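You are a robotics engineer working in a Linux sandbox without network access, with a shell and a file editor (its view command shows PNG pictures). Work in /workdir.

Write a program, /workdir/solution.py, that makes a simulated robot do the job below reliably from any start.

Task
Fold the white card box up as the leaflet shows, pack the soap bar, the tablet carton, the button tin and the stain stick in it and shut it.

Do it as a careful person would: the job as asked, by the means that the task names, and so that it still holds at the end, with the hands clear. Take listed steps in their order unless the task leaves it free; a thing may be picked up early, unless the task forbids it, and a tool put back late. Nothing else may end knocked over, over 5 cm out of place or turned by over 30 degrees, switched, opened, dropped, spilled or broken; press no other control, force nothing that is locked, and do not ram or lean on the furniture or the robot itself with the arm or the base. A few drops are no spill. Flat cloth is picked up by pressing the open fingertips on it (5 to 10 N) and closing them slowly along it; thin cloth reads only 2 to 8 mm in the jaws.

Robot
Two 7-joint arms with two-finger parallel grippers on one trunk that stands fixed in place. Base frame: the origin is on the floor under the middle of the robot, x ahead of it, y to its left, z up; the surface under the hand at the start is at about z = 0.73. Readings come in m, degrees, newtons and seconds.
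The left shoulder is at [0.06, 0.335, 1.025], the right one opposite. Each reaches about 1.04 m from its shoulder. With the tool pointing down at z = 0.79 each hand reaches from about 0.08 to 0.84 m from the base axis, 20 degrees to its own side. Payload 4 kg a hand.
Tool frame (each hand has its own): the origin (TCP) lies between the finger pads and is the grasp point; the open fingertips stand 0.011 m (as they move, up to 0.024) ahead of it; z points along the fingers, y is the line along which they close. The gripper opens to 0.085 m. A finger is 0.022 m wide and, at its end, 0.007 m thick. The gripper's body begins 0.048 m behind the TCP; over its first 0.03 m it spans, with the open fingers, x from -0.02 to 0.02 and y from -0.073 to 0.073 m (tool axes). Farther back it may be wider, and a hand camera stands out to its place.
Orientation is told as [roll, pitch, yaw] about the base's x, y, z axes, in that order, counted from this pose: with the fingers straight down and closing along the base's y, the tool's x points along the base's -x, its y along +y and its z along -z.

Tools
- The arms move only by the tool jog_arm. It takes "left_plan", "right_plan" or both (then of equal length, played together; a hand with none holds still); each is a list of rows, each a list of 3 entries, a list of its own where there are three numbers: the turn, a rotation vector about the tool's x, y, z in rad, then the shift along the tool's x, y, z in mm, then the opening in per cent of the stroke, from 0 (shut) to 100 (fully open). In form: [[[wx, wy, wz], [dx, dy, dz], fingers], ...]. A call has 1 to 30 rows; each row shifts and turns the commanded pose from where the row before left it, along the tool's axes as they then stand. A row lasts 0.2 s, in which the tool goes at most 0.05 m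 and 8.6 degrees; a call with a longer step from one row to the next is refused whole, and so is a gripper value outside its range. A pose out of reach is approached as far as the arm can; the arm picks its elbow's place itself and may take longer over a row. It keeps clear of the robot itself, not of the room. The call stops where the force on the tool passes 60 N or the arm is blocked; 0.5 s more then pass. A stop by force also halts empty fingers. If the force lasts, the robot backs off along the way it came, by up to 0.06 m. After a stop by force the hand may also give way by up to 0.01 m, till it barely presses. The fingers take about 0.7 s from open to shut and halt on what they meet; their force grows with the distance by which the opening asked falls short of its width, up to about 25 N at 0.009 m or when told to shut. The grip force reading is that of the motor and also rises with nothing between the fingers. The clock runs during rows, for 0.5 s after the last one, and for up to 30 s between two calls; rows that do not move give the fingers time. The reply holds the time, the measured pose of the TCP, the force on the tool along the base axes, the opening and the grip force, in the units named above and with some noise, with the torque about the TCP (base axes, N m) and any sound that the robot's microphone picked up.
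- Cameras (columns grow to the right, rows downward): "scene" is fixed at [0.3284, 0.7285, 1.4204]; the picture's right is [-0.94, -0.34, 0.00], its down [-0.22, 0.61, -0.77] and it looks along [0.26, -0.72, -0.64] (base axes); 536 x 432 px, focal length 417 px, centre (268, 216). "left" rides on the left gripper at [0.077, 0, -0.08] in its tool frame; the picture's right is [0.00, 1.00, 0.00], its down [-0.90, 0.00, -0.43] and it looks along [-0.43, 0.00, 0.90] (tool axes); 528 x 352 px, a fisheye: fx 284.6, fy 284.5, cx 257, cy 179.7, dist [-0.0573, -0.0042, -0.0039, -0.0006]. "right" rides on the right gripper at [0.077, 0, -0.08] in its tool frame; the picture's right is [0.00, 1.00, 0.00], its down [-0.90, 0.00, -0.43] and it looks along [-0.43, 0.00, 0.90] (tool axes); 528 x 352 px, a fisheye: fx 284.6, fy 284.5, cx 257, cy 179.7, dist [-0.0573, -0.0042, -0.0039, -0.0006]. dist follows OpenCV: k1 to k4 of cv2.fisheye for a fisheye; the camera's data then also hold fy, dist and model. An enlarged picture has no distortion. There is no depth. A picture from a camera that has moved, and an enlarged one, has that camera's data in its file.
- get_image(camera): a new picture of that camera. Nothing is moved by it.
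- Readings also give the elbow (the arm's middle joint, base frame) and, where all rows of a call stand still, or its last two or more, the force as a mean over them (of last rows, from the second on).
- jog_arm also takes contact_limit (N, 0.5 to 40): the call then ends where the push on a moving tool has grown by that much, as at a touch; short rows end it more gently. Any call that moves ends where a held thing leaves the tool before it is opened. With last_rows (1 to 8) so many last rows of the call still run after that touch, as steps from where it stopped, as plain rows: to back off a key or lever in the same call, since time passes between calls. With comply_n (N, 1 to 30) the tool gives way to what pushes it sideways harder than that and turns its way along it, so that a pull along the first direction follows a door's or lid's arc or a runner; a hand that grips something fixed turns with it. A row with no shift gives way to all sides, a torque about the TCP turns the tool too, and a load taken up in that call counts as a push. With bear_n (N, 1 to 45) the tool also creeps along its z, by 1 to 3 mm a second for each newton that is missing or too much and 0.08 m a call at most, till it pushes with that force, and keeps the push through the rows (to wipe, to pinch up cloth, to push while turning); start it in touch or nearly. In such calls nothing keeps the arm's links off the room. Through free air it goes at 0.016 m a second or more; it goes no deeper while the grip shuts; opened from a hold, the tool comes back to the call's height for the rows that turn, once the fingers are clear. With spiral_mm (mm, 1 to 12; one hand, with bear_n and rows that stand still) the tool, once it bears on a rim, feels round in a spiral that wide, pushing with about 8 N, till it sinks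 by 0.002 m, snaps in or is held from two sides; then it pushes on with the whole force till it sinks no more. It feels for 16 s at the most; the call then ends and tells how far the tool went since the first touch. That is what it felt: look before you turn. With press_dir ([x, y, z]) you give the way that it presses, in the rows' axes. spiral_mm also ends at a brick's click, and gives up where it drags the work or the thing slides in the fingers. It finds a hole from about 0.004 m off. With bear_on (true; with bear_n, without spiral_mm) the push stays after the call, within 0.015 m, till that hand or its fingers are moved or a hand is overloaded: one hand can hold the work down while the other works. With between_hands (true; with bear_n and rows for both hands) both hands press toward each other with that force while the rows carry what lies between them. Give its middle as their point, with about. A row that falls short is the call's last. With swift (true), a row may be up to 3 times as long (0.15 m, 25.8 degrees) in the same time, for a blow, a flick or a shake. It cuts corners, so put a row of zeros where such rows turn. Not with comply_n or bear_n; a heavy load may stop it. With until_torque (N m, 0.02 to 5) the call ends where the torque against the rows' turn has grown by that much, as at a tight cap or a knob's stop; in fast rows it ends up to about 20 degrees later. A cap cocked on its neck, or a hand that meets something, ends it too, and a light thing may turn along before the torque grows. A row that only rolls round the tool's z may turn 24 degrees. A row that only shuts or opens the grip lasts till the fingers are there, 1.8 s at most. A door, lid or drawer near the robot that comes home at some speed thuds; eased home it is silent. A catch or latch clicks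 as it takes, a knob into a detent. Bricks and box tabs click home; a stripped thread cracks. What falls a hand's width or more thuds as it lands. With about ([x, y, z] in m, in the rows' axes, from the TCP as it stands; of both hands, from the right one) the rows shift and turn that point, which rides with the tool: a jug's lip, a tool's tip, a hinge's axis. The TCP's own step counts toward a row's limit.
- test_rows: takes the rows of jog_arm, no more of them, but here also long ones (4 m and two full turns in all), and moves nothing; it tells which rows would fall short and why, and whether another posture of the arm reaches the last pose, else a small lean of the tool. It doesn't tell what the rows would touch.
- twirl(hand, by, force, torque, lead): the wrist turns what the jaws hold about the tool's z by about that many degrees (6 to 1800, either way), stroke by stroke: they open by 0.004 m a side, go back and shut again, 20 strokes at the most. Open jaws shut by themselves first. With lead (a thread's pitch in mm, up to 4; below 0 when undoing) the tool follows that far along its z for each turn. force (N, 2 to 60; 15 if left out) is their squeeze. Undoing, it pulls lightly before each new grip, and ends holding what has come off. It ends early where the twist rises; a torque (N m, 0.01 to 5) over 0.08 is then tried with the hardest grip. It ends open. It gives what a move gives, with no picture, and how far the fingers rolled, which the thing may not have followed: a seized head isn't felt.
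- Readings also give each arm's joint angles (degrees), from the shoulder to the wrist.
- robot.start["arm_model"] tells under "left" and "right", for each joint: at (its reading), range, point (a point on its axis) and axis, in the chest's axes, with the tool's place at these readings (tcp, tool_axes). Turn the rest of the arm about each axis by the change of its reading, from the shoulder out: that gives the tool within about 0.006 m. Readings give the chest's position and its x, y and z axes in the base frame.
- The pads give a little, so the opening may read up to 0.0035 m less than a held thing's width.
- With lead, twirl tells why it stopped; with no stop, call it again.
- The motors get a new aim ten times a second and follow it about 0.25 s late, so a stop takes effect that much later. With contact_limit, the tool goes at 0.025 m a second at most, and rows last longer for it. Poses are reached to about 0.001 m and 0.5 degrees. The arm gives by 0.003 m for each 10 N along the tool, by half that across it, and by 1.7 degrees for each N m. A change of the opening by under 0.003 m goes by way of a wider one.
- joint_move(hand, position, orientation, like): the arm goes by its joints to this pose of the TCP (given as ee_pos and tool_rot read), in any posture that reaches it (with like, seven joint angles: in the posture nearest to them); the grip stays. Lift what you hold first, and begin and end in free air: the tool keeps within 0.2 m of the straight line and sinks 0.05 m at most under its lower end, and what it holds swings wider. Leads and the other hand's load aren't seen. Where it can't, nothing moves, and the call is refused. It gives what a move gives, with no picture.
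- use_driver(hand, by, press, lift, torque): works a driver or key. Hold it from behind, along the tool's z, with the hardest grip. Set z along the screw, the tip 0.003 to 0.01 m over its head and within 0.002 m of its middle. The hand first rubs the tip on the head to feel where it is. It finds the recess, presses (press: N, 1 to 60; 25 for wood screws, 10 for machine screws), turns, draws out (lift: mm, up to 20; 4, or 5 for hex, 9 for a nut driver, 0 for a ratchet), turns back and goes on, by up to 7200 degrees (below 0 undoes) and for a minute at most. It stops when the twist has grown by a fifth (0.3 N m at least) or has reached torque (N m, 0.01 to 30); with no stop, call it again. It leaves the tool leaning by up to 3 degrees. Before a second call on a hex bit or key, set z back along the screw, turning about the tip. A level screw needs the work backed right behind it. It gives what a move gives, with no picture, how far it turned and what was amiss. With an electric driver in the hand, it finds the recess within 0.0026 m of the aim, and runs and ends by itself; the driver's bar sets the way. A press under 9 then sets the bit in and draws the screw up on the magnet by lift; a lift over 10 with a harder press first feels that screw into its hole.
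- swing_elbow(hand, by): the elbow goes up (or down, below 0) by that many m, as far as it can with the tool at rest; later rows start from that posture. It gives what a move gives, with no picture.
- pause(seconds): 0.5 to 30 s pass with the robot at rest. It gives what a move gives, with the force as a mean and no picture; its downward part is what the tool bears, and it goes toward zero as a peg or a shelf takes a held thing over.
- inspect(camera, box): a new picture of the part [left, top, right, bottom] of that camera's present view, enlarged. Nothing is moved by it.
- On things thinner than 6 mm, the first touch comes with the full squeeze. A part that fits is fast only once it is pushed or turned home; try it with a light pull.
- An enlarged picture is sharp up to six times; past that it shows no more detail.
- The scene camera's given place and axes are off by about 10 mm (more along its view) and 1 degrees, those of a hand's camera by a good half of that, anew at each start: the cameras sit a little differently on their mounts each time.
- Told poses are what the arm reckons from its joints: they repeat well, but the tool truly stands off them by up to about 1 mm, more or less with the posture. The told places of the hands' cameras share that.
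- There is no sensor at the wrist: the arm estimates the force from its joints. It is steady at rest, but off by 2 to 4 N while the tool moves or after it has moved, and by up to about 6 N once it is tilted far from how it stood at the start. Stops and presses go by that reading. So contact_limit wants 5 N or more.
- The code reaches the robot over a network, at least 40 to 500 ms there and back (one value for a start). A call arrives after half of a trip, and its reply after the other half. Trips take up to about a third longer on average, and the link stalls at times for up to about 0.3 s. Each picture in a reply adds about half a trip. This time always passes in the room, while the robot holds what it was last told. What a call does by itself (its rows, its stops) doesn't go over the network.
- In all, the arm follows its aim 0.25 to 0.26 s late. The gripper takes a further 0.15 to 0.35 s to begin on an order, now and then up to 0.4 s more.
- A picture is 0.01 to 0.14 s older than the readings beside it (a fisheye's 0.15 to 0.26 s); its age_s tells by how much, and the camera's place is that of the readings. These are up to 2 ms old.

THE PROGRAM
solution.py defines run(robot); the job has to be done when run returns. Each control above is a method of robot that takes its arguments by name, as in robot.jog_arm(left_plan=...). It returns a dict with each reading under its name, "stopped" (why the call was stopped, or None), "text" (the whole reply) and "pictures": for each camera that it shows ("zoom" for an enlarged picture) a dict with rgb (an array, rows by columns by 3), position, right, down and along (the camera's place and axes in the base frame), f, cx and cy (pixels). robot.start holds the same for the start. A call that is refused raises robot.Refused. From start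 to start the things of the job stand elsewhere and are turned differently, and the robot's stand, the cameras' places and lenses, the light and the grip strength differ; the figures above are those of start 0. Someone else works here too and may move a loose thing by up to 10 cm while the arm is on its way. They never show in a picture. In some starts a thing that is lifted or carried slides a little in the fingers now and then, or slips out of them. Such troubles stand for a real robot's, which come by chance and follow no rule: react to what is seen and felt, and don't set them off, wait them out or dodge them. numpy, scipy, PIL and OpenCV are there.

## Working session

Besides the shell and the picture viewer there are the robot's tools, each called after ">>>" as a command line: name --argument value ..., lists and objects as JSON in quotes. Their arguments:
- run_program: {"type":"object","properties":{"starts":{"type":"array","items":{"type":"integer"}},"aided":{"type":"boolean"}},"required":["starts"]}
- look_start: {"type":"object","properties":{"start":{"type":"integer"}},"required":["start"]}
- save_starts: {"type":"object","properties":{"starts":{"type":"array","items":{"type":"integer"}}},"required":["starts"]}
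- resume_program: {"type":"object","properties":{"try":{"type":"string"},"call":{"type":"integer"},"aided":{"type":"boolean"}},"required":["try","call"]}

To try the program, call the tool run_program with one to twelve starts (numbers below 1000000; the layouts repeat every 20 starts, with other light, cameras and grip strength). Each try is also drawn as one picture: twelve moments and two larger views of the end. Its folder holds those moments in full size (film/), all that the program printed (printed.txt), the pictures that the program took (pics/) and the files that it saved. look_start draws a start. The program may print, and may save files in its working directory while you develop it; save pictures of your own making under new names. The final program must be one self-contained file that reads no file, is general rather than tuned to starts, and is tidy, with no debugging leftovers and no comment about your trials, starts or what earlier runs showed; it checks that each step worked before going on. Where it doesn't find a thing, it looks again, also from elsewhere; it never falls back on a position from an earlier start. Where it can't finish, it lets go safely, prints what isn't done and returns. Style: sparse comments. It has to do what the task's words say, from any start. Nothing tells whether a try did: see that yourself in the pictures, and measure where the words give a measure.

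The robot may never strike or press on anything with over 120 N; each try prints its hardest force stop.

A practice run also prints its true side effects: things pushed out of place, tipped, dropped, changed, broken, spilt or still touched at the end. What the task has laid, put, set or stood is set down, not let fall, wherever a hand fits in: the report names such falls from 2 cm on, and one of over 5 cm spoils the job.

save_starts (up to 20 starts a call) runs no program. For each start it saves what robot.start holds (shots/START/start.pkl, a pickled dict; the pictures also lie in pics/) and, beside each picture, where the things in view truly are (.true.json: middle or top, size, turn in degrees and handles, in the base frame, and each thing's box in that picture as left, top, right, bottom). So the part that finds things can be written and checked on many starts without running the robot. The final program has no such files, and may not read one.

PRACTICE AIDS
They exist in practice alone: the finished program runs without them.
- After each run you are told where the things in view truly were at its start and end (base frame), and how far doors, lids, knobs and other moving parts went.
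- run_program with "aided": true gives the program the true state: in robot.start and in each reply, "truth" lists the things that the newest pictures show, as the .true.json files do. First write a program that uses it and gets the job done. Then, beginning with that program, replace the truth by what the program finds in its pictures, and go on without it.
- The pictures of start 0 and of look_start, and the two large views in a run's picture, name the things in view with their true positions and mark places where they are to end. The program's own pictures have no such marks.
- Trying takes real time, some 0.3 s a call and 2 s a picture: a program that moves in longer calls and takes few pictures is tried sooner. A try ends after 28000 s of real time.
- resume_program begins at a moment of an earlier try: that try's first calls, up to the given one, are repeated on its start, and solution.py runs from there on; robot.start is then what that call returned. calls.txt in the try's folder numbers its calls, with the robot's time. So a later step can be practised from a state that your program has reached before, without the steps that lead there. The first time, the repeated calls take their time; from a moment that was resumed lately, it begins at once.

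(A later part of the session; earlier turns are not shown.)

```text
truly, parts that move: white card box inner wall turns from 90 (shut) to 0 (open) degrees: -0 at the start, -0 to 109.1 on the way, 91.8 at the end; white card box wall top turns from 90 (shut) to 0 (open) degrees: -0 at the start, -0 to 97.5 on the way, 87.4 at the end; white card box front wall turns from 90 (shut) to 0 (open) degrees: -0 at the start, -0 to 90.5 on the way, 89.5 at the end; white card box right front ear turns from 90 (shut) to 0 (open) degrees: -0 at the start, -50 to 150 on the way, 89.6 at the end; white card box right lid wing turns from 90 (shut) to 0 (open) degrees: 0 at the start, 0 to 158.6 on the way, 93.3 at the end; white card box left front ear turns from 90 (shut) to 0 (open) degrees: -0 at the start, -51.7 to 155.9 on the way, 89.6 at the end; white card box right back ear turns from 90 (shut) to 0 (open) degrees: 0 at the start, -49.9 to 160.2 on the way, 93.1 at the end; white card box lid turns from 90 (shut) to 0 (open) degrees: 0 at the start, -4.9 to 7.4 on the way, -0.5 at the end
packing the stain stick: it is no longer where it was seen
packing the stain stick: it is no longer where it was seen
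packing the stain stick: it is no longer where it was seen
packing the stain stick: it is no longer where it was seen
packing the stain stick: it is no longer where it was seen
packing the stain stick: it is no longer where it was seen
Stopped: packing the stain stick did not work. Not done: packing the stain stick; shutting the box.

start 105: the program ran to its end; ended at 662 s after 344 calls; force stops 0; side effects: none; picture: runs/018_start105/film.png
truly, at the start (base frame, m): white card box middle [0.509, 0.088, 0.743], turned 176.0 degrees; soap bar middle [0.537, 0.39, 0.752], turned 155.0 degrees; white card box inside top [0.508, 0.087, 0.745], turned 176.0 degrees; tablet carton middle [0.655, 0.366, 0.752], turned -65.0 degrees; button tin middle [0.571, -0.37, 0.751], turned 153.0 degrees; stain stick middle [0.393, -0.324, 0.752], turned -88.0 degrees; white card box front wall middle [0.516, 0.201, 0.743], turned to -0.0 degrees (shut 90.0, open 0.0); white card box wall top middle [0.517, 0.231, 0.743], turned to -0.0 degrees (shut 90.0, open 0.0); white card box inner wall middle [0.519, 0.261, 0.743], turned to 0.0 degrees (shut 90.0, open 0.0); white card box right front ear middle [0.393, 0.208, 0.743], turned to -0.0 degrees (shut 90.0, open 0.0); white card box left front ear middle [0.638, 0.193, 0.743], turned to -0.0 degrees (shut 90.0, open 0.0); white card box right side middle [0.386, 0.096, 0.743], turned to 0.0 degrees (shut 90.0, open 0.0); white card box lid middle [0.495, -0.133, 0.743], turned to 0.0 degrees (shut 90.0, open 0.0); white card box right lid wing middle [0.382, -0.129, 0.743], turned to 0.0 degrees (shut 90.0, open 0.0); white card box left side middle [0.631, 0.081, 0.743], turned to 0.0 degrees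 (shut 90.0, open 0.0); laundry kit board middle [0.499, 0.034, 0.736], turned -90.0 degrees
truly, at the end (base frame, m): white card box middle [0.491, 0.096, 0.743], turned -179.0 degrees; soap bar middle [0.525, 0.133, 0.755], turned 91.0 degrees; white card box inside top [0.491, 0.095, 0.745], turned -179.0 degrees; tablet carton middle [0.455, 0.128, 0.755], turned -89.0 degrees; button tin middle [0.459, 0.056, 0.754], turned 91.0 degrees; stain stick middle [0.393, -0.324, 0.752], turned -88.0 degrees; white card box lid flap middle [0.497, -0.174, 0.877], turned to 63.2 degrees (shut 90.0, open 0.0); white card box right lid wing middle [0.404, -0.1, 0.833], turned to 92.1 degrees (shut 90.0, open 0.0); white card box wall top middle [0.489, 0.18, 0.797], turned to 88.8 degrees (shut 90.0, open 0.0); white card box lid middle [0.495, -0.106, 0.813], turned to -0.4 degrees (shut 90.0, open 0.0); white card box right side middle [0.394, 0.094, 0.77], turned to 89.9 degrees (shut 90.0, open 0.0); white card box right back ear middle [0.425, 0.012, 0.77], turned to 91.6 degrees (shut 90.0, open 0.0); white card box right front ear middle [0.422, 0.178, 0.77], turned to 89.6 degrees (shut 90.0, open 0.0); white card box left lid wing middle [0.586, -0.096, 0.833], turned to 92.8 degrees (shut 90.0, open 0.0); white card box inner wall middle [0.489, 0.176, 0.771], turned to 90.5 degrees (shut 90.0, open 0.0); white card box front wall middle [0.489, 0.183, 0.77], turned to 89.5 degrees (shut 90.0, open 0.0)
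truly, parts that move: white card box front wall turns from 90 (shut) to 0 (open) degrees: -0 at the start, -0 to 90.5 on the way, 89.5 at the end; white card box wall top turns from 90 (shut) to 0 (open) degrees: -0 at the start, -0 to 97.7 on the way, 88.8 at the end; white card box inner wall turns from 90 (shut) to 0 (open) degrees: 0 at the start, 0 to 105.4 on the way, 90.5 at the end; white card box right front ear turns from 90 (shut) to 0 (open) degrees: -0 at the start, -65.8 to 153.5 on the way, 89.6 at the end; white card box left front ear turns from 90 (shut) to 0 (open) degrees: -0 at the start, -61.2 to 151.1 on the way, 89.6 at the end; white card box right side turns from 90 (shut) to 0 (open) degrees: 0 at the start, 0 to 157.1 on the way, 89.9 at the end; white card box lid turns from 90 (shut) to 0 (open) degrees: 0 at the start, -4.8 to 7.2 on the way, -0.4 at the end; white card box right lid wing turns from 90 (shut) to 0 (open) degrees: 0 at the start, 0 to 156.7 on the way, 92.1 at the end
packing the stain stick: it is not to be seen
packing the stain stick: it is not to be seen
packing the stain stick: it is not to be seen
packing the stain stick: it is not to be seen
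packing the stain stick: it is not to be seen
packing the stain stick: it is not to be seen
Stopped: packing the stain stick did not work. Not done: packing the stain stick; shutting the box.

start 106: the program ran to its end; ended at 686 s after 367 calls; force stops 0; side effects: none; picture: runs/018_start106/film.png
truly, at the start (base frame, m): white card box middle [0.489, 0.226, 0.743], turned 180.0 degrees; soap bar middle [0.585, 0.522, 0.752], turned 75.0 degrees; white card box inside top [0.489, 0.224, 0.745], turned 180.0 degrees; tablet carton middle [0.429, 0.527, 0.752], turned 16.0 degrees; button tin middle [0.369, -0.246, 0.751], turned 164.0 degrees; stain stick middle [0.339, -0.158, 0.752], turned -174.0 degrees; white card box inner wall middle [0.49, 0.398, 0.743], turned to -0.0 degrees (shut 90.0, open 0.0); white card box wall top middle [0.49, 0.369, 0.743], turned to -0.0 degrees (shut 90.0, open 0.0); white card box front wall middle [0.49, 0.339, 0.743], turned to -0.0 degrees (shut 90.0, open 0.0); white card box right front ear middle [0.367, 0.339, 0.743], turned to -0.0 degrees (shut 90.0, open 0.0); white card box left front ear middle [0.613, 0.338, 0.743], turned to -0.0 degrees (shut 90.0, open 0.0); white card box right lid wing middle [0.375, 0.002, 0.743], turned to 0.0 degrees (shut 90.0, open 0.0); white card box right back ear middle [0.366, 0.114, 0.743], turned to 0.0 degrees (shut 90.0, open 0.0); white card box lid middle [0.488, 0.004, 0.743], turned to 0.0 degrees (shut 90.0, open 0.0); white card box back wall middle [0.489, 0.112, 0.743], turned to -0.0 degrees (shut 90.0, open 0.0); white card box right side middle [0.366, 0.226, 0.743], turned to 0.0 degrees (shut 90.0, open 0.0)
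truly, at the end (base frame, m): white card box middle [0.493, 0.236, 0.743], turned -180.0 degrees; soap bar middle [0.527, 0.271, 0.755], turned 91.0 degrees; white card box inside top [0.493, 0.234, 0.745], turned -180.0 degrees; tablet carton middle [0.458, 0.272, 0.755], turned 91.0 degrees; button tin middle [0.46, 0.196, 0.754], turned 90.0 degrees; stain stick middle [0.339, -0.158, 0.752], turned -174.0 degrees; white card box lid flap middle [0.495, -0.033, 0.879], turned to 63.2 degrees (shut 90.0, open 0.0); white card box lid middle [0.494, 0.035, 0.814], turned to -0.4 degrees (shut 90.0, open 0.0); white card box right lid wing middle [0.403, 0.042, 0.834], turned to 92.2 degrees (shut 90.0, open 0.0); white card box left lid wing middle [0.585, 0.043, 0.834], turned to 93.7 degrees (shut 90.0, open 0.0); white card box wall top middle [0.492, 0.319, 0.797], turned to 84.7 degrees (shut 90.0, open 0.0); white card box right side middle [0.396, 0.235, 0.77], turned to 90.0 degrees (shut 90.0, open 0.0); white card box right front ear middle [0.425, 0.319, 0.77], turned to 89.6 degrees (shut 90.0, open 0.0); white card box inner wall middle [0.492, 0.315, 0.771], turned to 94.5 degrees (shut 90.0, open 0.0); white card box front wall middle [0.492, 0.322, 0.77], turned to 89.5 degrees (shut 90.0, open 0.0); white card box right back ear middle [0.426, 0.153, 0.77], turned to 91.4 degrees (shut 90.0, open 0.0)
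truly, parts that move: white card box inner wall turns from 90 (shut) to 0 (open) degrees: -0 at the start, -0 to 108.2 on the way, 94.5 at the end; white card box wall top turns from 90 (shut) to 0 (open) degrees: -0 at the start, -0 to 97.6 on the way, 84.7 at the end; white card box front wall turns from 90 (shut) to 0 (open) degrees: -0 at the start, -0 to 90.5 on the way, 89.5 at the end; white card box right front ear turns from 90 (shut) to 0 (open) degrees: -0 at the start, -66.9 to 156 on the way, 89.6 at the end; white card box left front ear turns from 90 (shut) to 0 (open) degrees: -0 at the start, -66 to 148.3 on the way, 89.6 at the end; white card box right lid wing turns from 90 (shut) to 0 (open) degrees: 0 at the start, 0 to 157.1 on the way, 92.2 at the end; white card box right back ear turns from 90 (shut) to 0 (open) degrees: 0 at the start, -66.8 to 156.7 on the way, 91.4 at the end; white card box lid turns from 90 (shut) to 0 (open) degrees: 0 at the start, -4 to 7.4 on the way, -0.4 at the end
packing the stain stick: it is not to be seen
packing the stain stick: it is not to be seen
packing the stain stick: it is not to be seen
packing the stain stick: it is not to be seen
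packing the stain stick: it is not to be seen
packing the stain stick: it is not to be seen
Stopped: packing the stain stick did not work. Not done: packing the stain stick; shutting the box.

start 109: the program ran to its end; ended at 495 s after 237 calls; force stops 0; side effects: none; picture: runs/018_start109/film.png
truly, at the start (base frame, m): white card box middle [0.532, 0.109, 0.743], turned -180.0 degrees; soap bar middle [0.644, 0.363, 0.752], turned -27.0 degrees; white card box inside top [0.532, 0.107, 0.745], turned -180.0 degrees; tablet carton middle [0.429, 0.374, 0.752], turned -6.0 degrees; button tin middle [0.38, -0.304, 0.751], turned 72.0 degrees; stain stick middle [0.514, -0.411, 0.749], turned 21.0 degrees; white card box lid flap middle [0.534, -0.216, 0.743], turned to 0.0 degrees (shut 90.0, open 0.0); white card box lid middle [0.533, -0.113, 0.743], turned to 0.0 degrees (shut 90.0, open 0.0); white card box right lid wing middle [0.421, -0.117, 0.743], turned to 0.0 degrees (shut 90.0, open 0.0); white card box wall top middle [0.531, 0.252, 0.743], turned to 0.0 degrees (shut 90.0, open 0.0); white card box front wall middle [0.532, 0.222, 0.743], turned to -0.0 degrees (shut 90.0, open 0.0); white card box left lid wing middle [0.646, -0.116, 0.743], turned to 0.0 degrees (shut 90.0, open 0.0); white card box inner wall middle [0.531, 0.281, 0.743], turned to 0.0 degrees (shut 90.0, open 0.0); white card box back wall middle [0.533, -0.005, 0.743], turned to -0.0 degrees (shut 90.0, open 0.0); white card box left front ear middle [0.655, 0.222, 0.743], turned to -0.0 degrees (shut 90.0, open 0.0); white card box right front ear middle [0.409, 0.22, 0.743], turned to -0.0 degrees (shut 90.0, open 0.0)
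truly, at the end (base frame, m): white card box middle [0.501, 0.119, 0.743], turned -179.0 degrees; soap bar middle [0.644, 0.364, 0.752], turned -27.0 degrees; white card box inside top [0.501, 0.118, 0.745], turned -179.0 degrees; tablet carton middle [0.429, 0.374, 0.752], turned -6.0 degrees; button tin middle [0.38, -0.304, 0.751], turned 72.0 degrees; stain stick middle [0.515, -0.413, 0.749], turned 18.0 degrees; white card box lid flap middle [0.508, -0.151, 0.876], turned to 63.1 degrees (shut 90.0, open 0.0); white card box lid middle [0.506, -0.083, 0.813], turned to -0.5 degrees (shut 90.0, open 0.0); white card box right side middle [0.405, 0.117, 0.77], turned to 89.9 degrees (shut 90.0, open 0.0); white card box wall top middle [0.5, 0.203, 0.797], turned to 86.1 degrees (shut 90.0, open 0.0); white card box right lid wing middle [0.414, -0.077, 0.832], turned to 89.9 degrees (shut 90.0, open 0.0); white card box right back ear middle [0.436, 0.035, 0.77], turned to 90.9 degrees (shut 90.0, open 0.0); white card box right front ear middle [0.432, 0.201, 0.77], turned to 89.6 degrees (shut 90.0, open 0.0); white card box left lid wing middle [0.597, -0.073, 0.832], turned to 92.9 degrees (shut 90.0, open 0.0); white card box inner wall middle [0.5, 0.199, 0.771], turned to 93.1 degrees (shut 90.0, open 0.0); white card box front wall middle [0.499, 0.206, 0.77], turned to 89.5 degrees (shut 90.0, open 0.0)
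truly, parts that move: white card box lid flap turns from 90 (shut) to 0 (open) degrees: 0 at the start, -1 to 117.5 on the way, 63.1 at the end; white card box lid turns from 90 (shut) to 0 (open) degrees: 0 at the start, -4.1 to 7.3 on the way, -0.5 at the end; white card box right lid wing turns from 90 (shut) to 0 (open) degrees: 0 at the start, 0 to 153.2 on the way, 89.9 at the end; white card box wall top turns from 90 (shut) to 0 (open) degrees: 0 at the start, 0 to 97.6 on the way, 86.1 at the end; white card box front wall turns from 90 (shut) to 0 (open) degrees: -0 at the start, -0 to 90.5 on the way, 89.5 at the end; white card box left lid wing turns from 90 (shut) to 0 (open) degrees: 0 at the start, 0 to 158 on the way, 92.9 at the end; white card box inner wall turns from 90 (shut) to 0 (open) degrees: 0 at the start, 0 to 107.6 on the way, 93.1 at the end; white card box back wall turns from 90 (shut) to 0 (open) degrees: -0 at the start, -0.4 to 52.6 on the way, 51.2 at the end
packing the soap bar: it is no longer where it was seen
packing the soap bar: it is no longer where it was seen
packing the soap bar: it is no longer where it was seen
packing the soap bar: it is no longer where it was seen
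packing the soap bar: it is no longer where it was seen
packing the soap bar: it is no longer where it was seen
Stopped: packing the soap bar did not work. Not done: packing the soap bar; packing the tablet carton; packing the button tin; packing the stain stick; shutting the box.

start 110: the program ran to its end; ended at 747 s after 341 calls; force stops 0; side effects: none; picture: runs/018_start110/film.png
truly, at the start (base frame, m): white card box middle [0.449, 0.042, 0.743], turned -180.0 degrees; soap bar middle [0.603, 0.285, 0.752], turned -12.0 degrees; white card box inside top [0.449, 0.04, 0.745], turned -180.0 degrees; tablet carton middle [0.422, 0.385, 0.752], turned 131.0 degrees; button tin middle [0.358, -0.376, 0.751], turned -114.0 degrees; stain stick middle [0.482, -0.443, 0.752], turned 16.0 degrees; white card box inner wall middle [0.449, 0.214, 0.743], turned to -0.0 degrees (shut 90.0, open 0.0); white card box wall top middle [0.449, 0.185, 0.743], turned to -0.0 degrees (shut 90.0, open 0.0); white card box front wall middle [0.449, 0.155, 0.743], turned to -0.0 degrees (shut 90.0, open 0.0); white card box left front ear middle [0.572, 0.154, 0.743], turned to -0.0 degrees (shut 90.0, open 0.0); white card box lid middle [0.449, -0.179, 0.743], turned to 0.0 degrees (shut 90.0, open 0.0); white card box right lid wing middle [0.336, -0.183, 0.743], turned to 0.0 degrees (shut 90.0, open 0.0); white card box lid flap middle [0.449, -0.283, 0.743], turned to 0.0 degrees (shut 90.0, open 0.0); white card box back wall middle [0.449, -0.071, 0.743], turned to -0.0 degrees (shut 90.0, open 0.0); white card box right front ear middle [0.326, 0.154, 0.743], turned to -0.0 degrees (shut 90.0, open 0.0); white card box left lid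 wing middle [0.562, -0.183, 0.743], turned to 0.0 degrees (shut 90.0, open 0.0)
truly, at the end (base frame, m): white card box middle [0.48, 0.049, 0.743], turned -180.0 degrees; soap bar middle [0.515, 0.085, 0.755], turned -90.0 degrees; white card box inside top [0.48, 0.047, 0.745], turned -180.0 degrees; tablet carton middle [0.445, 0.081, 0.755], turned 90.0 degrees; button tin middle [0.447, 0.008, 0.754], turned -90.0 degrees; stain stick middle [0.483, -0.443, 0.752], turned 16.0 degrees; white card box lid flap middle [0.481, -0.221, 0.877], turned to 63.5 degrees (shut 90.0, open 0.0); white card box right lid wing middle [0.389, -0.145, 0.833], turned to 90.8 degrees (shut 90.0, open 0.0); white card box lid middle [0.481, -0.153, 0.813], turned to -0.4 degrees (shut 90.0, open 0.0); white card box right back ear middle [0.413, -0.034, 0.77], turned to 91.9 degrees (shut 90.0, open 0.0); white card box left lid wing middle [0.571, -0.145, 0.833], turned to 94.4 degrees (shut 90.0, open 0.0); white card box right side middle [0.383, 0.049, 0.77], turned to 90.0 degrees (shut 90.0, open 0.0); white card box back wall middle [0.48, -0.061, 0.757], turned to 31.5 degrees (shut 90.0, open 0.0); white card box left back ear middle [0.547, -0.032, 0.77], turned to 93.5 degrees (shut 90.0, open 0.0); white card box wall top middle [0.48, 0.132, 0.797], turned to 86.4 degrees (shut 90.0, open 0.0); laundry kit board middle [0.449, -0.03, 0.736], turned -90.0 degrees
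truly, parts that move: white card box inner wall turns from 90 (shut) to 0 (open) degrees: -0 at the start, -0 to 109.8 on the way, 92.8 at the end; white card box wall top turns from 90 (shut) to 0 (open) degrees: -0 at the start, -0 to 97.7 on the way, 86.4 at the end; white card box front wall turns from 90 (shut) to 0 (open) degrees: -0 at the start, -0 to 90.5 on the way, 89.5 at the end; white card box left front ear turns from 90 (shut) to 0 (open) degrees: -0 at the start, -68.1 to 149.5 on the way, 89.6 at the end; white card box lid turns from 90 (shut) to 0 (open) degrees: 0 at the start, -4.4 to 7.4 on the way, -0.4 at the end; white card box right lid wing turns from 90 (shut) to 0 (open) degrees: 0 at the start, 0 to 154.3 on the way, 90.8 at the end; white card box lid flap turns from 90 (shut) to 0 (open) degrees: 0 at the start, -1.4 to 117.4 on the way, 63.5 at the end; white card box back wall turns from 90 (shut) to 0 (open) degrees: -0 at the start, -0.3 to 52.3 on the way, 31.5 at the end
packing the stain stick: it is no longer where it was seen
packing the stain stick: it is no longer where it was seen
packing the stain stick: it is no longer where it was seen
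packing the stain stick: it is no longer where it was seen
packing the stain stick: it is no longer where it was seen
packing the stain stick: it is no longer where it was seen
Stopped: packing the stain stick did not work. Not done: packing the stain stick; shutting the box.

start 113: the program ran to its end; ended at 637 s after 278 calls; force stops 0; side effects: none; picture: runs/018_start113/film.png
truly, at the start (base frame, m): white card box middle [0.544, 0.109, 0.743], turned -180.0 degrees; soap bar middle [0.676, 0.368, 0.752], turned 14.0 degrees; white card box inside top [0.544, 0.107, 0.745], turned -180.0 degrees; tablet carton middle [0.471, 0.448, 0.752], turned -36.0 degrees; button tin middle [0.62, -0.338, 0.751], turned -102.0 degrees; stain stick middle [0.675, -0.342, 0.752], turned 89.0 degrees; white card box wall top middle [0.544, 0.252, 0.743], turned to -0.0 degrees (shut 90.0, open 0.0); white card box inner wall middle [0.544, 0.281, 0.743], turned to -0.0 degrees (shut 90.0, open 0.0); white card box front wall middle [0.544, 0.222, 0.743], turned to -0.0 degrees (shut 90.0, open 0.0); white card box right front ear middle [0.421, 0.221, 0.743], turned to -0.0 degrees (shut 90.0, open 0.0); white card box left front ear middle [0.667, 0.222, 0.743], turned to -0.0 degrees (shut 90.0, open 0.0); white card box right side middle [0.421, 0.109, 0.743], turned to 0.0 degrees (shut 90.0, open 0.0); white card box left side middle [0.667, 0.109, 0.743], turned to 0.0 degrees (shut 90.0, open 0.0); white card box right lid wing middle [0.432, -0.116, 0.743], turned to 0.0 degrees (shut 90.0, open 0.0); laundry kit board middle [0.544, 0.037, 0.736], turned -90.0 degrees; white card box lid middle [0.545, -0.112, 0.743], turned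 to 0.0 degrees (shut 90.0, open 0.0)
truly, at the end (base frame, m): white card box lid middle [0.519, 0.107, 0.796], turned to 92.5 degrees (shut 90.0, open 0.0); white card box right lid wing middle [0.428, 0.104, 0.775], turned to 93.7 degrees (shut 90.0, open 0.0); white card box right side middle [0.422, 0.107, 0.77], turned to 90.0 degrees (shut 90.0, open 0.0); white card box wall top middle [0.513, 0.197, 0.797], turned to 88.7 degrees (shut 90.0, open 0.0); white card box back wall middle [0.524, 0.027, 0.77], turned to 88.0 degrees (shut 90.0, open 0.0); white card box lid flap middle [0.513, 0.189, 0.773], turned to 87.3 degrees (shut 90.0, open 0.0); white card box inner wall middle [0.513, 0.193, 0.771], turned to 90.6 degrees (shut 90.0, open 0.0); white card box front wall middle [0.512, 0.201, 0.77], turned to 89.5 degrees (shut 90.0, open 0.0); white card box left lid wing middle [0.608, 0.116, 0.775], turned to 95.3 degrees (shut 90.0, open 0.0); white card box left side middle [0.614, 0.12, 0.77], turned to 89.9 degrees (shut 90.0, open 0.0); laundry kit board middle [0.545, 0.037, 0.736], turned -90.0 degrees; dryer ball middle [0.682, -0.561, 0.756], turned -176.0 degrees; ball holder middle [0.509, -0.63, 0.742], turned -90.0 degrees; dryer ball middle [0.687, -0.647, 0.756], turned 137.0 degrees; dryer ball middle [0.76, -0.602, 0.756], turned -35.0 degrees; laundry kit leaflet middle [0.853, 0.091, 0.863], turned -90.0 degrees
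truly, parts that move: white card box wall top turns from 90 (shut) to 0 (open) degrees: -0 at the start, -0 to 98.1 on the way, 88.7 at the end; white card box inner wall turns from 90 (shut) to 0 (open) degrees: -0 at the start, -0 to 110.3 on the way, 90.6 at the end; white card box front wall turns from 90 (shut) to 0 (open) degrees: -0 at the start, -0 to 90.5 on the way, 89.5 at the end; white card box right front ear turns from 90 (shut) to 0 (open) degrees: -0 at the start, -66.5 to 152.6 on the way, 89.6 at the end; white card box left front ear turns from 90 (shut) to 0 (open) degrees: -0 at the start, -62.1 to 149.1 on the way, 89.6 at the end; white card box right side turns from 90 (shut) to 0 (open) degrees: 0 at the start, 0 to 157.3 on the way, 90 at the end; white card box left side turns from 90 (shut) to 0 (open) degrees: 0 at the start, 0 to 156.2 on the way, 89.9 at the end; white card box right lid wing turns from 90 (shut) to 0 (open) degrees: 0 at the start, 0 to 159.1 on the way, 93.7 at the end
The box is folded, packed and shut.

start 115: the program ran to its end; ended at 497 s after 236 calls; force stops 0; side effects: none; picture: runs/018_start115/film.png
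truly, at the start (base frame, m): white card box middle [0.438, 0.027, 0.743], turned 180.0 degrees; soap bar middle [0.287, 0.267, 0.752], turned -2.0 degrees; white card box inside top [0.438, 0.025, 0.745], turned 180.0 degrees; tablet carton middle [0.423, 0.364, 0.752], turned 128.0 degrees; button tin middle [0.568, -0.328, 0.751], turned 13.0 degrees; stain stick middle [0.34, -0.398, 0.752], turned 114.0 degrees; white card box left lid wing middle [0.549, -0.199, 0.743], turned to 0.0 degrees (shut 90.0, open 0.0); white card box lid middle [0.436, -0.194, 0.743], turned to 0.0 degrees (shut 90.0, open 0.0); white card box lid flap middle [0.435, -0.298, 0.743], turned to 0.0 degrees (shut 90.0, open 0.0); white card box left back ear middle [0.56, -0.087, 0.743], turned to 0.0 degrees (shut 90.0, open 0.0); white card box back wall middle [0.437, -0.086, 0.743], turned to -0.0 degrees (shut 90.0, open 0.0); white card box inner wall middle [0.44, 0.199, 0.743], turned to -0.0 degrees (shut 90.0, open 0.0); white card box wall top middle [0.439, 0.17, 0.743], turned to -0.0 degrees (shut 90.0, open 0.0); white card box right lid wing middle [0.324, -0.197, 0.743], turned to 0.0 degrees (shut 90.0, open 0.0); laundry kit board middle [0.437, -0.045, 0.736], turned -90.0 degrees; white card box front wall middle [0.439, 0.14, 0.743], turned to -0.0 degrees (shut 90.0, open 0.0)
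truly, at the end (base frame, m): white card box middle [0.469, 0.033, 0.743], turned -180.0 degrees; soap bar middle [0.503, 0.074, 0.755], turned 91.0 degrees; white card box inside top [0.469, 0.032, 0.745], turned -180.0 degrees; tablet carton middle [0.423, 0.364, 0.752], turned 128.0 degrees; button tin middle [0.575, -0.329, 0.751], turned 9.0 degrees; stain stick middle [0.34, -0.398, 0.752], turned 114.0 degrees; white card box lid flap middle [0.47, -0.236, 0.877], turned to 63.3 degrees (shut 90.0, open 0.0); white card box lid middle [0.47, -0.168, 0.813], turned to -0.5 degrees (shut 90.0, open 0.0); white card box right lid wing middle [0.378, -0.161, 0.833], turned to 90.7 degrees (shut 90.0, open 0.0); white card box wall top middle [0.468, 0.117, 0.797], turned to 87.4 degrees (shut 90.0, open 0.0); white card box right side middle [0.372, 0.033, 0.77], turned to 89.9 degrees (shut 90.0, open 0.0); white card box right back ear middle [0.402, -0.049, 0.77], turned to 92.5 degrees (shut 90.0, open 0.0); white card box right front ear middle [0.401, 0.116, 0.77], turned to 89.6 degrees (shut 90.0, open 0.0); white card box left lid wing middle [0.56, -0.16, 0.833], turned to 94.2 degrees (shut 90.0, open 0.0); white card box inner wall middle [0.468, 0.113, 0.771], turned to 91.9 degrees (shut 90.0, open 0.0); white card box front wall middle [0.468, 0.12, 0.77], turned to 89.5 degrees (shut 90.0, open 0.0)
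truly, parts that move: white card box left lid wing turns from 90 (shut) to 0 (open) degrees: 0 at the start, 0 to 160.7 on the way, 94.2 at the end; white card box lid turns from 90 (shut) to 0 (open) degrees: 0 at the start, -4.2 to 7.3 on the way, -0.5 at the end; white card box lid flap turns from 90 (shut) to 0 (open) degrees: 0 at the start, -1.4 to 117.4 on the way, 63.3 at the end; white card box left back ear turns from 90 (shut) to 0 (open) degrees: 0 at the start, -67.3 to 158.8 on the way, 92.2 at the end; white card box back wall turns from 90 (shut) to 0 (open) degrees: -0 at the start, -0.1 to 53 on the way, 31.5 at the end; white card box inner wall turns from 90 (shut) to 0 (open) degrees: -0 at the start, -0 to 109.6 on the way, 91.9 at the end; white card box wall top turns from 90 (shut) to 0 (open) degrees: -0 at the start, -0 to 97.5 on the way, 87.4 at the end; white card box right lid wing turns from 90 (shut) to 0 (open) degrees: 0 at the start, 0 to 154.3 on the way, 90.7 at the end
packing the soap bar: it is no longer where it was seen
packing the soap bar: it is no longer where it was seen
packing the soap bar: it is no longer where it was seen
packing the soap bar: it is no longer where it was seen
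packing the soap bar: it is no longer where it was seen
Stopped: packing the soap bar did not work. Not done: packing the soap bar; packing the tablet carton; packing the button tin; packing the stain stick; shutting the box.

start 116: the program ran to its end; ended at 790 s after 358 calls; force stops 0; side effects: none; picture: runs/018_start116/film.png
truly, at the start (base frame, m): white card box middle [0.534, 0.026, 0.743], turned -180.0 degrees; soap bar middle [0.47, 0.278, 0.752], turned 65.0 degrees; white card box inside top [0.534, 0.024, 0.745], turned -180.0 degrees; tablet carton middle [0.491, 0.366, 0.752], turned -21.0 degrees; button tin middle [0.614, -0.497, 0.746], turned -180.0 degrees; stain stick middle [0.613, -0.431, 0.752], turned 178.0 degrees; white card box inner wall middle [0.533, 0.198, 0.743], turned to 0.0 degrees (shut 90.0, open 0.0); white card box wall top middle [0.533, 0.169, 0.743], turned to 0.0 degrees (shut 90.0, open 0.0); white card box front wall middle [0.534, 0.139, 0.743], turned to -0.0 degrees (shut 90.0, open 0.0); white card box right front ear middle [0.411, 0.138, 0.743], turned to -0.0 degrees (shut 90.0, open 0.0); white card box left front ear middle [0.657, 0.139, 0.743], turned to -0.0 degrees (shut 90.0, open 0.0); white card box right lid wing middle [0.423, -0.2, 0.743], turned to 0.0 degrees (shut 90.0, open 0.0); white card box right side middle [0.411, 0.025, 0.743], turned to 0.0 degrees (shut 90.0, open 0.0); white card box right back ear middle [0.412, -0.088, 0.743], turned to 0.0 degrees (shut 90.0, open 0.0); white card box lid middle [0.536, -0.195, 0.743], turned to 0.0 degrees (shut 90.0, open 0.0); white card box back wall middle [0.535, -0.087, 0.743], turned to -0.0 degrees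 (shut 90.0, open 0.0)
truly, at the end (base frame, m): white card box middle [0.511, 0.033, 0.743], turned -178.0 degrees; soap bar middle [0.545, 0.067, 0.755], turned 92.0 degrees; white card box inside top [0.511, 0.031, 0.745], turned -178.0 degrees; tablet carton middle [0.476, 0.063, 0.755], turned -87.0 degrees; button tin middle [0.479, -0.008, 0.754], turned 91.0 degrees; stain stick middle [0.614, -0.431, 0.752], turned 178.0 degrees; white card box lid flap middle [0.519, -0.233, 0.881], turned to 63.7 degrees (shut 90.0, open 0.0); white card box lid middle [0.517, -0.167, 0.816], turned to -0.4 degrees (shut 90.0, open 0.0); white card box right lid wing middle [0.426, -0.162, 0.835], turned to 93.0 degrees (shut 90.0, open 0.0); white card box wall top middle [0.509, 0.117, 0.797], turned to 86.4 degrees (shut 90.0, open 0.0); white card box right side middle [0.415, 0.03, 0.77], turned to 89.4 degrees (shut 90.0, open 0.0); white card box right back ear middle [0.446, -0.051, 0.77], turned to 92.8 degrees (shut 90.0, open 0.0); white card box left lid wing middle [0.607, -0.156, 0.835], turned to 95.2 degrees (shut 90.0, open 0.0); white card box right front ear middle [0.442, 0.115, 0.77], turned to 89.6 degrees (shut 90.0, open 0.0); white card box inner wall middle [0.509, 0.113, 0.771], turned to 92.8 degrees (shut 90.0, open 0.0); white card box front wall middle [0.509, 0.12, 0.77], turned to 89.5 degrees (shut 90.0, open 0.0)
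truly, parts that move: white card box inner wall turns from 90 (shut) to 0 (open) degrees: 0 at the start, 0 to 110.7 on the way, 92.8 at the end; white card box wall top turns from 90 (shut) to 0 (open) degrees: 0 at the start, 0 to 97.8 on the way, 86.4 at the end; white card box front wall turns from 90 (shut) to 0 (open) degrees: -0 at the start, -0 to 90.5 on the way, 89.5 at the end; white card box right front ear turns from 90 (shut) to 0 (open) degrees: -0 at the start, -33.2 to 155.1 on the way, 89.6 at the end; white card box left front ear turns from 90 (shut) to 0 (open) degrees: -0 at the start, -51.5 to 150.8 on the way, 89.6 at the end; white card box right lid wing turns from 90 (shut) to 0 (open) degrees: 0 at the start, 0 to 158 on the way, 93 at the end; white card box right side turns from 90 (shut) to 0 (open) degrees: 0 at the start, 0 to 148.1 on the way, 89.4 at the end; white card box right back ear turns from 90 (shut) to 0 (open) degrees: 0 at the start, -33.1 to 159 on the way, 92.8 at the end
packing the soap bar: it is no longer where it was seen
packing the soap bar: it is no longer where it was seen
packing the soap bar: it is no longer where it was seen
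packing the soap bar: it is no longer where it was seen
packing the tablet carton: it is no longer where it was seen
packing the tablet carton: it is no longer where it was seen
packing the tablet carton: it is no longer where it was seen
packing the button tin: stopped in row 2 (right hand): the held thing left the tool; the commanded pose is now the measured one
packing the stain stick: it is no longer where it was seen
packing the stain stick: it is no longer where it was seen
packing the stain stick: it is no longer where it was seen
packing the stain stick: it is no longer where it was seen
packing the stain stick: it is no longer where it was seen
packing the stain stick: it is no longer where it was seen
Stopped: packing the stain stick did not work. Not done: packing the stain stick; shutting the box.

start 118: the program ran to its end; ended at 601 s after 263 calls; force stops 0; side effects: none; picture: runs/018_start118/film.png
truly, at the start (base frame, m): white card box middle [0.393, -0.004, 0.743], turned -179.0 degrees; soap bar middle [0.237, 0.247, 0.752], turned -123.0 degrees; white card box inside top [0.393, -0.005, 0.745], turned -179.0 degrees; tablet carton middle [0.501, 0.266, 0.752], turned -64.0 degrees; button tin middle [0.382, -0.505, 0.751], turned 47.0 degrees; stain stick middle [0.553, -0.412, 0.752], turned -88.0 degrees; white card box left lid wing middle [0.508, -0.227, 0.743], turned to 0.0 degrees (shut 90.0, open 0.0); white card box lid flap middle [0.396, -0.328, 0.743], turned to 0.0 degrees (shut 90.0, open 0.0); white card box lid middle [0.395, -0.225, 0.743], turned to 0.0 degrees (shut 90.0, open 0.0); white card box wall top middle [0.391, 0.139, 0.743], turned to -0.0 degrees (shut 90.0, open 0.0); white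 card box front wall middle [0.391, 0.11, 0.743], turned to -0.0 degrees (shut 90.0, open 0.0); white card box inner wall middle [0.391, 0.169, 0.743], turned to -0.0 degrees (shut 90.0, open 0.0); white card box left front ear middle [0.514, 0.11, 0.743], turned to -0.0 degrees (shut 90.0, open 0.0); white card box left back ear middle [0.517, -0.115, 0.743], turned to 0.0 degrees (shut 90.0, open 0.0); white card box left side middle [0.516, -0.002, 0.743], turned to 0.0 degrees (shut 90.0, open 0.0); white card box right front ear middle [0.268, 0.107, 0.743], turned to -0.0 degrees (shut 90.0, open 0.0)
truly, at the end (base frame, m): white card box lid middle [0.417, -0.007, 0.796], turned to 92.8 degrees (shut 90.0, open 0.0); white card box right lid wing middle [0.326, -0.002, 0.775], turned to 92.5 degrees (shut 90.0, open 0.0); white card box right side middle [0.321, 0.002, 0.77], turned to 90.2 degrees (shut 90.0, open 0.0); white card box wall top middle [0.418, 0.084, 0.797], turned to 87.5 degrees (shut 90.0, open 0.0); white card box back wall middle [0.416, -0.087, 0.77], turned to 87.7 degrees (shut 90.0, open 0.0); white card box lid flap middle [0.418, 0.076, 0.773], turned to 87.0 degrees (shut 90.0, open 0.0); white card box inner wall middle [0.418, 0.08, 0.771], turned to 91.7 degrees (shut 90.0, open 0.0); white card box front wall middle [0.418, 0.087, 0.77], turned to 89.5 degrees (shut 90.0, open 0.0); white card box left lid wing middle [0.507, -0.005, 0.775], turned to 94.4 degrees (shut 90.0, open 0.0); laundry kit board middle [0.394, -0.075, 0.736], turned -89.0 degrees; white card box left side middle [0.513, -0.001, 0.77], turned to 90.1 degrees (shut 90.0, open 0.0); dryer ball middle [0.532, -0.711, 0.756], turned -176.0 degrees; laundry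 kit leaflet middle [0.72, 0.006, 0.863], turned -80.0 degrees; ball holder middle [0.359, -0.78, 0.742], turned -90.0 degrees
truly, parts that move: white card box left lid wing turns from 90 (shut) to 0 (open) degrees: 0 at the start, 0 to 160.4 on the way, 94.4 at the end; white card box lid flap turns from 90 (shut) to 0 (open) degrees: 0 at the start, -1.3 to 117.6 on the way, 87 at the end; white card box lid turns from 90 (shut) to 0 (open) degrees: 0 at the start, -4.2 to 92.8 on the way, 92.8 at the end; white card box wall top turns from 90 (shut) to 0 (open) degrees: -0 at the start, -0 to 97.9 on the way, 87.5 at the end; white card box front wall turns from 90 (shut) to 0 (open) degrees: -0 at the start, -0 to 90.5 on the way, 89.5 at the end; white card box inner wall turns from 90 (shut) to 0 (open) degrees: -0 at the start, -0 to 107.9 on the way, 91.7 at the end; white card box left front ear turns from 90 (shut) to 0 (open) degrees: -0 at the start, -57.6 to 151.6 on the way, 89.6 at the end; white card box left back ear turns from 90 (shut) to 0 (open) degrees: 0 at the start, -57.6 to 159.9 on the way, 89.6 at the end
The box is folded, packed and shut.

start 119: the program ran to its end; ended at 634 s after 332 calls; force stops 0; side effects: none; picture: runs/018_start119/film.png
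truly, at the start (base frame, m): white card box middle [0.399, 0.192, 0.743], turned -180.0 degrees; soap bar middle [0.461, 0.524, 0.752], turned -83.0 degrees; white card box inside top [0.399, 0.19, 0.745], turned -180.0 degrees; tablet carton middle [0.294, 0.481, 0.752], turned -14.0 degrees; button tin middle [0.524, -0.221, 0.751], turned 117.0 degrees; stain stick middle [0.341, -0.272, 0.752], turned -169.0 degrees; white card box lid middle [0.399, -0.029, 0.743], turned to 0.0 degrees (shut 90.0, open 0.0); white card box inner wall middle [0.399, 0.364, 0.743], turned to -0.0 degrees (shut 90.0, open 0.0); white card box left front ear middle [0.522, 0.304, 0.743], turned to -0.0 degrees (shut 90.0, open 0.0); white card box right lid wing middle [0.286, -0.033, 0.743], turned to 0.0 degrees (shut 90.0, open 0.0); white card box back wall middle [0.399, 0.079, 0.743], turned to -0.0 degrees (shut 90.0, open 0.0); white card box lid flap middle [0.399, -0.133, 0.743], turned to 0.0 degrees (shut 90.0, open 0.0); white card box wall top middle [0.399, 0.335, 0.743], turned to -0.0 degrees (shut 90.0, open 0.0); white card box left lid wing middle [0.512, -0.033, 0.743], turned to 0.0 degrees (shut 90.0, open 0.0); white card box right back ear middle [0.276, 0.079, 0.743], turned to 0.0 degrees (shut 90.0, open 0.0); laundry kit board middle [0.399, 0.12, 0.736], turned -90.0 degrees
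truly, at the end (base frame, m): white card box middle [0.429, 0.199, 0.743], turned -177.0 degrees; soap bar middle [0.461, 0.235, 0.755], turned -87.0 degrees; white card box inside top [0.429, 0.197, 0.745], turned -177.0 degrees; tablet carton middle [0.392, 0.229, 0.755], turned -87.0 degrees; button tin middle [0.398, 0.158, 0.754], turned 93.0 degrees; stain stick middle [0.341, -0.272, 0.752], turned -169.0 degrees; white card box lid flap middle [0.443, -0.069, 0.879], turned to 63.1 degrees (shut 90.0, open 0.0); white card box right lid wing middle [0.348, 0.002, 0.834], turned to 92.6 degrees (shut 90.0, open 0.0); white card box right side middle [0.333, 0.194, 0.77], turned to 90.0 degrees (shut 90.0, open 0.0); white card box wall top middle [0.425, 0.283, 0.797], turned to 88.5 degrees (shut 90.0, open 0.0); white card box lid middle [0.439, -0.002, 0.815], turned to -0.4 degrees (shut 90.0, open 0.0); white card box right back ear middle [0.366, 0.114, 0.77], turned to 91.6 degrees (shut 90.0, open 0.0); white card box right front ear middle [0.358, 0.279, 0.77], turned to 89.6 degrees (shut 90.0, open 0.0); white card box left lid wing middle [0.529, 0.011, 0.834], turned to 93.7 degrees (shut 90.0, open 0.0); white card box inner wall middle [0.425, 0.279, 0.771], turned to 90.7 degrees (shut 90.0, open 0.0); white card box front wall middle [0.425, 0.286, 0.77], turned to 89.5 degrees (shut 90.0, open 0.0)
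truly, parts that move: white card box lid turns from 90 (shut) to 0 (open) degrees: 0 at the start, -4.2 to 7.3 on the way, -0.4 at the end; white card box inner wall turns from 90 (shut) to 0 (open) degrees: -0 at the start, -0 to 109.1 on the way, 90.7 at the end; white card box left front ear turns from 90 (shut) to 0 (open) degrees: -0 at the start, -70.9 to 148.7 on the way, 89.6 at the end; white card box right lid wing turns from 90 (shut) to 0 (open) degrees: 0 at the start, 0 to 157.5 on the way, 92.6 at the end; white card box back wall turns from 90 (shut) to 0 (open) degrees: -0 at the start, -0.2 to 52.6 on the way, 32.1 at the end; white card box lid flap turns from 90 (shut) to 0 (open) degrees: 0 at the start, -1.1 to 117.7 on the way, 63.1 at the end; white card box wall top turns from 90 (shut) to 0 (open) degrees: -0 at the start, -0 to 98 on the way, 88.5 at the end; white card box left lid wing turns from 90 (shut) to 0 (open) degrees: 0 at the start, 0 to 159.5 on the way, 93.7 at the end
packing the stain stick: it is not to be seen
packing the stain stick: it is not to be seen
packing the stain stick: it is not to be seen
packing the stain stick: it is not to be seen
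packing the stain stick: it is not to be seen
packing the stain stick: it is not to be seen
Stopped: packing the stain stick did not work. Not done: packing the stain stick; shutting the box.
```

```bash
cd /workdir; grep -v "^     #" runs/018_start100/log.txt | cut -c1-200; grep "^     #" runs/018_start100/log.txt | sed -n 8,32p | cut -c1-220
```

```text
STEP finding the blank #0
   !! #10 ["stopped in row 9 (left hand): the force on the tool changed by as much as was asked; the commanded pose now lies on the row's line, as far along as the tool got"]
  mounts [2.2 1.4 6.1 0.4 0.3 -0.3] [-4.1 3.9 -6.9 -0.0 0.1 -0.7] sup 0.97 0.97 0.96 0.89 0.97 0.96 board [-0.1 -72.4 0.0 0.0] z 742.1
  #20 t=42 calibrated sup 0.95  err [-0.5 -1.1 0.1 -0.3] 
STEP folding the near side up #20
     ns 44 (0.82) true 0
  CHEAT angle
  #24 t=50 look sup 0.95 moved [-21.2 -0.4 1.8] err [-0.7 -0.3 0.1 -0.3] 
  #28 t=56 look sup 0.95 moved [-3.6 -0.2 0.4] err [-0.3 -1.5 0.1 -0.2] 
  #39 t=84 look sup 0.95 moved [2.0 -1.0 0.3] err [-0.2 -1.4 0.1 -0.2] 
     ns 45 (0.81) true 0
  CHEAT angle
  #43 t=90 look sup 0.95 moved [-2.2 0.1 0.2] err [-0.4 -1.4 0.1 -0.2] 
  #54 t=117 look sup 0.95 moved [2.1 -0.3 0.3] err [-0.3 -0.5 0.1 -0.3] 
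     ns 46 (0.82) true 0
  CHEAT angle
  #58 t=123 look sup 0.95 moved [-2.3 0.6 0.3] err [-0.7 -1.1 0.1 -0.1] 
  #69 t=150 look sup 0.95 moved [2.0 -0.2 0.3] err [-0.7 -0.2 0.1 -0.0] 
     ns 46 (0.82) true 0
  CHEAT angle
PRINT Stopped: folding the near side up did not work. Not done: folding the near side up; folding the far side up; folding the ears in; locking the front wall; folding the lid, its wings and its flap;
     #11 travel l[-31.1 300.3 169.2] e[-1.2 0.5 -0.8] F[0.4 1.2 -0.9] w0.0 
     #12 photograph r[-1.1 -224.8 213.1] e[-1.1 -1.2 0.9] F[-2.8 -0.5 -1.7] w0.0 
     #14 photograph r[-0.8 -116.2 103.3] e[-0.9 0.0 1.1] F[-1.6 -1.0 -0.7] w0.0 
     #16 travel r[-30.5 -410.0 171.0] e[-0.5 -0.1 1.0] F[-1.5 0.0 -1.0] w0.0 
     #17 photograph l[-54.2 -120.3 112.4] e[-0.5 -0.2 0.2] F[0.0 1.4 -0.7] w0.0 
     #19 photograph l[-54.6 -24.4 212.4] e[-0.9 0.8 0.2] F[-0.5 0.5 0.4] w0.0 
     #21 expose l[0.7 47.7 3.3] e[0.6 -0.2 6.3] F[-3.9 3.3 13.5] w0.0 
     #22 expose l[-36.4 48.1 9.7] e[-0.1 0.2 -0.3] F[-0.5 1.7 -0.6] w0.0 
     #23 photograph l[-53.7 -24.7 213.1] e[-0.1 0.5 0.9] F[-0.9 1.1 -0.8] w0.0 
     #25 expose l[-0.2 47.7 3.5] e[-0.3 -0.1 6.4] F[-4.4 3.5 14.2] w0.0 
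     #26 expose l[-7.4 47.9 10.0] e[-0.1 -0.0 0.0] F[0.7 0.4 1.7] w0.0 
     #27 photograph l[-54.1 -24.4 212.6] e[-0.5 0.7 0.4] F[0.3 2.3 0.6] w0.0 
     #29 travel l[-0.8 140.3 140.0] e[-0.9 0.4 -0.1] F[-0.2 0.9 2.4] w0.0 
     #30 fold_side r[-170.6 -34.6 73.8] e[-1.5 0.1 1.1] F[-3.7 -1.4 -1.6] w0.0 l[-0.3 47.9 9.8] e[-0.3 -0.1 -0.2] F[0.0 1.3 2.0] w0.0 
     #31 fold_side l[0.4 48.1 2.8] e[0.3 0.2 18.8] F[-10.4 7.1 33.7] w0.0 
     #32 fold_side r[-168.3 -34.8 -6.6] e[-0.1 -0.1 1.7] F[-2.4 0.0 -1.9] w0.0 
     #33 fold_side r[-148.3 -34.9 24.0] e[-1.1 -0.3 1.0] F[-2.6 -0.4 -2.1] w0.0 
     #34 fold_side r[-71.1 -34.6 9.6] e[-0.8 0.1 1.0] F[-1.2 0.9 -1.1] w0.0 
     #36 fold_side r[-122.3 -34.9 94.5] e[-1.0 -0.2 1.3] F[-2.8 -0.6 -3.5] w0.0 
     #37 travel r[-30.8 -410.6 169.6] e[-0.9 -0.8 -0.4] F[-3.2 0.8 -1.7] w0.0 
     #38 photograph l[-54.0 -24.6 212.7] e[-0.5 0.5 0.5] F[1.1 0.0 0.1] w0.0 
     #40 expose l[-0.2 47.7 3.3] e[-0.3 -0.2 6.3] F[-4.8 2.4 13.7] w0.0 
     #41 expose l[-6.8 48.2 10.0] e[-1.0 0.2 0.0] F[-0.3 1.2 0.6] w0.0 
     #42 photograph l[-53.2 -24.5 212.3] e[0.3 0.6 0.1] F[-0.4 0.5 0.5] w0.0 
     #44 travel l[-0.2 139.7 139.6] e[-0.2 -0.1 -0.5] F[0.2 1.3 0.0] w0.0 
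```

```bash
cd /workdir; grep -v "^     #" runs/018_start113/log.txt | cut -c1-200
```

```text
STEP finding the blank #0
   !! #9 ["stopped in row 9 (left hand): the force on the tool changed by as much as was asked; the commanded pose now lies on the row's line, as far along as the tool got"]
  mounts [0.5 -0.6 -0.6 0.7 0.2 0.2] [3.0 2.2 -0.1 0.2 0.6 0.8] sup 0.94 0.95 0.95 0.90 0.93 0.95 board [0.0 -71.1 0.0 -0.0] z 742.2
  #19 t=45 calibrated sup 0.95  err [-0.3 0.4 0.2 0.3] 
STEP folding the near side up #19
     ns 45 (0.81) true 0
  CHEAT angle
  #23 t=54 look sup 0.94 moved [-22.8 -0.8 1.9] err [-1.2 0.4 0.2 0.4] 
  #27 t=60 look sup 0.95 moved [-0.7 0.2 0.2] err [-0.9 0.5 0.2 0.4] 
  #38 t=89 look sup 0.95 moved [5.0 0.2 1.2] err [-0.9 1.0 0.2 0.3] nsfe=-34 nsbe=-34
     ns 92 (0.80) true 92
STEP folding the far side up #38
     fs 106 (0.37) true 0?
  CHEAT angle
  #48 t=108 look sup 0.95 moved [-0.8 -0.3 0.3] err [-0.8 1.0 0.2 0.3] nsfe=-34 nsbe=-34
  #59 t=143 look sup 0.95 moved [0.6 1.6 0.8] err [-1.2 0.6 0.2 0.4] nsfe=-34 nsbe=-34
     fs 88 (0.91) true 90
STEP folding the ears in #59
     ns 90 (0.88) true 90
     fs 88 (0.91) true 90
     fsbe -29 (0.84) true -29?
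     fsfe -28 (0.84) true -29?
     nsbe -33 (0.53) true -34
     nsfe -36 (0.59) true -34
  #108 t=255 look sup 0.94 moved [-0.1 -1.9 0.4] err [-1.4 0.2 0.2 0.5] nsbe=94 fsfe=86 fsbe=94
     ns 91 (0.57) true 90
     fs 89 (0.89) true 90
     fsbe 96 (0.54) true 94
     fsfe 89 (0.40) true 86
     nsbe 95 (0.42) true 94
     nsfe 90 (0.56) true 89
STEP locking the front wall #108
  #133 t=304 look sup 0.95 moved [7.8 2.6 2.1] err [-0.6 -0.1 0.2 0.3] wt=80 iw=99 nsbe=93 fsbe=94
   !! #135 ['heard: click, click']
STEP folding the lid, its wings and its flap #135
  #137 t=312 look sup 0.95 moved [0.4 -1.3 -0.0] err [-0.2 -1.4 0.2 0.3] nsbe=93 fsbe=94
  #155 t=357 look sup 0.60 moved [2.4 3.6 0.6] err [1.0 1.3 0.2 0.5] bw=51 lid=2 nsbe=93 fw=95 fsbe=94
     fw 95 (0.78) true 95
  #161 t=375 look sup 0.65 moved [1.2 -0.8 -0.2] err [0.2 1.6 0.2 0.4] bw=52 lid=2 nw=94 nsbe=93 fw=95 fsbe=94
     nw -90 (-0.03) true 94
  CHEAT angle
  #185 t=427 look sup 0.60 moved [0.4 1.7 0.8] err [-0.5 1.3 0.2 0.2] bw=32 flap=64 nw=94 nsbe=93 fw=95 fsbe=94
     bw 28 (0.83) true 32
     flap 62 (0.84) true 64
STEP packing the soap bar #185
     soap bar [176.6 242.7] yaw 12  floor 0 misfit 2.0 err [-0.1 1.3 2.6]
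     soap bar [178.1 241.4] yaw 11  floor 0 misfit 1.4 err [1.4 0.2 1.0]
   !! #196 ["stopped in row 6 (left hand): the force on the tool changed by as much as was asked; the commanded pose now lies on the row's line, as far along as the tool got"]
  #200 t=455 look sup 0.67 moved [0.6 -0.0 -0.1] err [0.1 1.3 0.2 0.1] flap=64 nw=94 nsbe=93 fw=95
     soap bar [33.7 36.1] yaw 89  floor 3 misfit 1.6 err [0.1 0.8 -0.9]
STEP packing the tablet carton #200
     tablet carton [-21.5 336.4] yaw 139  floor 0 misfit 1.9 err [0.4 0.3 -1.2]
     tablet carton [-23.1 337.0] yaw 139  floor 0 misfit 0.9 err [-1.2 0.8 -0.5]
  #215 t=483 look sup 0.55 moved [-0.3 -0.0 -0.1] err [-0.2 1.3 0.2 0.1] flap=64 nw=94 nsbe=93 fw=95
     tablet carton [-33.7 32.1] yaw 91  floor 3 misfit 1.3 err [-0.0 0.9 1.2]
STEP packing the button tin #215
     button tin [71.5 -456.4] yaw 74  floor 0 misfit 1.6 err [0.6 2.1 0.5]
     button tin [70.2 -457.3] yaw 75  floor 0 misfit 1.6 err [-0.6 1.2 0.9]
   !! #227 ["stopped in row 6 (right hand): the force on the tool changed by as much as was asked; the commanded pose now lies on the row's line, as far along as the tool got"]
  CHEAT lost
  #238 t=532 look sup 0.33 moved [0.1 -1.3 -0.1] err [0.0 0.0 0.0 0.0] bw=32 flap=64 nw=94 nsbe=93 fw=95 fsbe=94
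     button tin [-35.6 -39.9] yaw 87  floor 3 misfit 2.7 err [-0.7 0.7 -2.8]
STEP packing the stain stick #238
     stain stick [128.4 -463.7] yaw 85  floor 0 misfit 1.2 err [2.4 1.4 1.0]
     stain stick [125.8 -462.9] yaw 85  floor 0 misfit 1.1 err [-0.2 2.0 0.8]
  CHEAT lost
  #261 t=582 look sup 0.38 moved [0.0 0.0 0.0] err [0.0 0.0 0.0 0.0] bw=32 flap=64 nw=94 nsbe=93 fw=95 fsbe=94
     stain stick [23.0 -42.9] yaw 92  floor 3 misfit 1.4 err [0.9 0.8 1.8]
STEP shutting the box #261
  #278 t=636 look sup 0.96 moved [0.3 -10.0 0.1] err [1.0 -10.9 0.0 0.1] flap=87 nw=94 nsbe=93
  CHEAT pose
     lid 90 (0.97) true 92
PRINT The box is folded, packed and shut.
```

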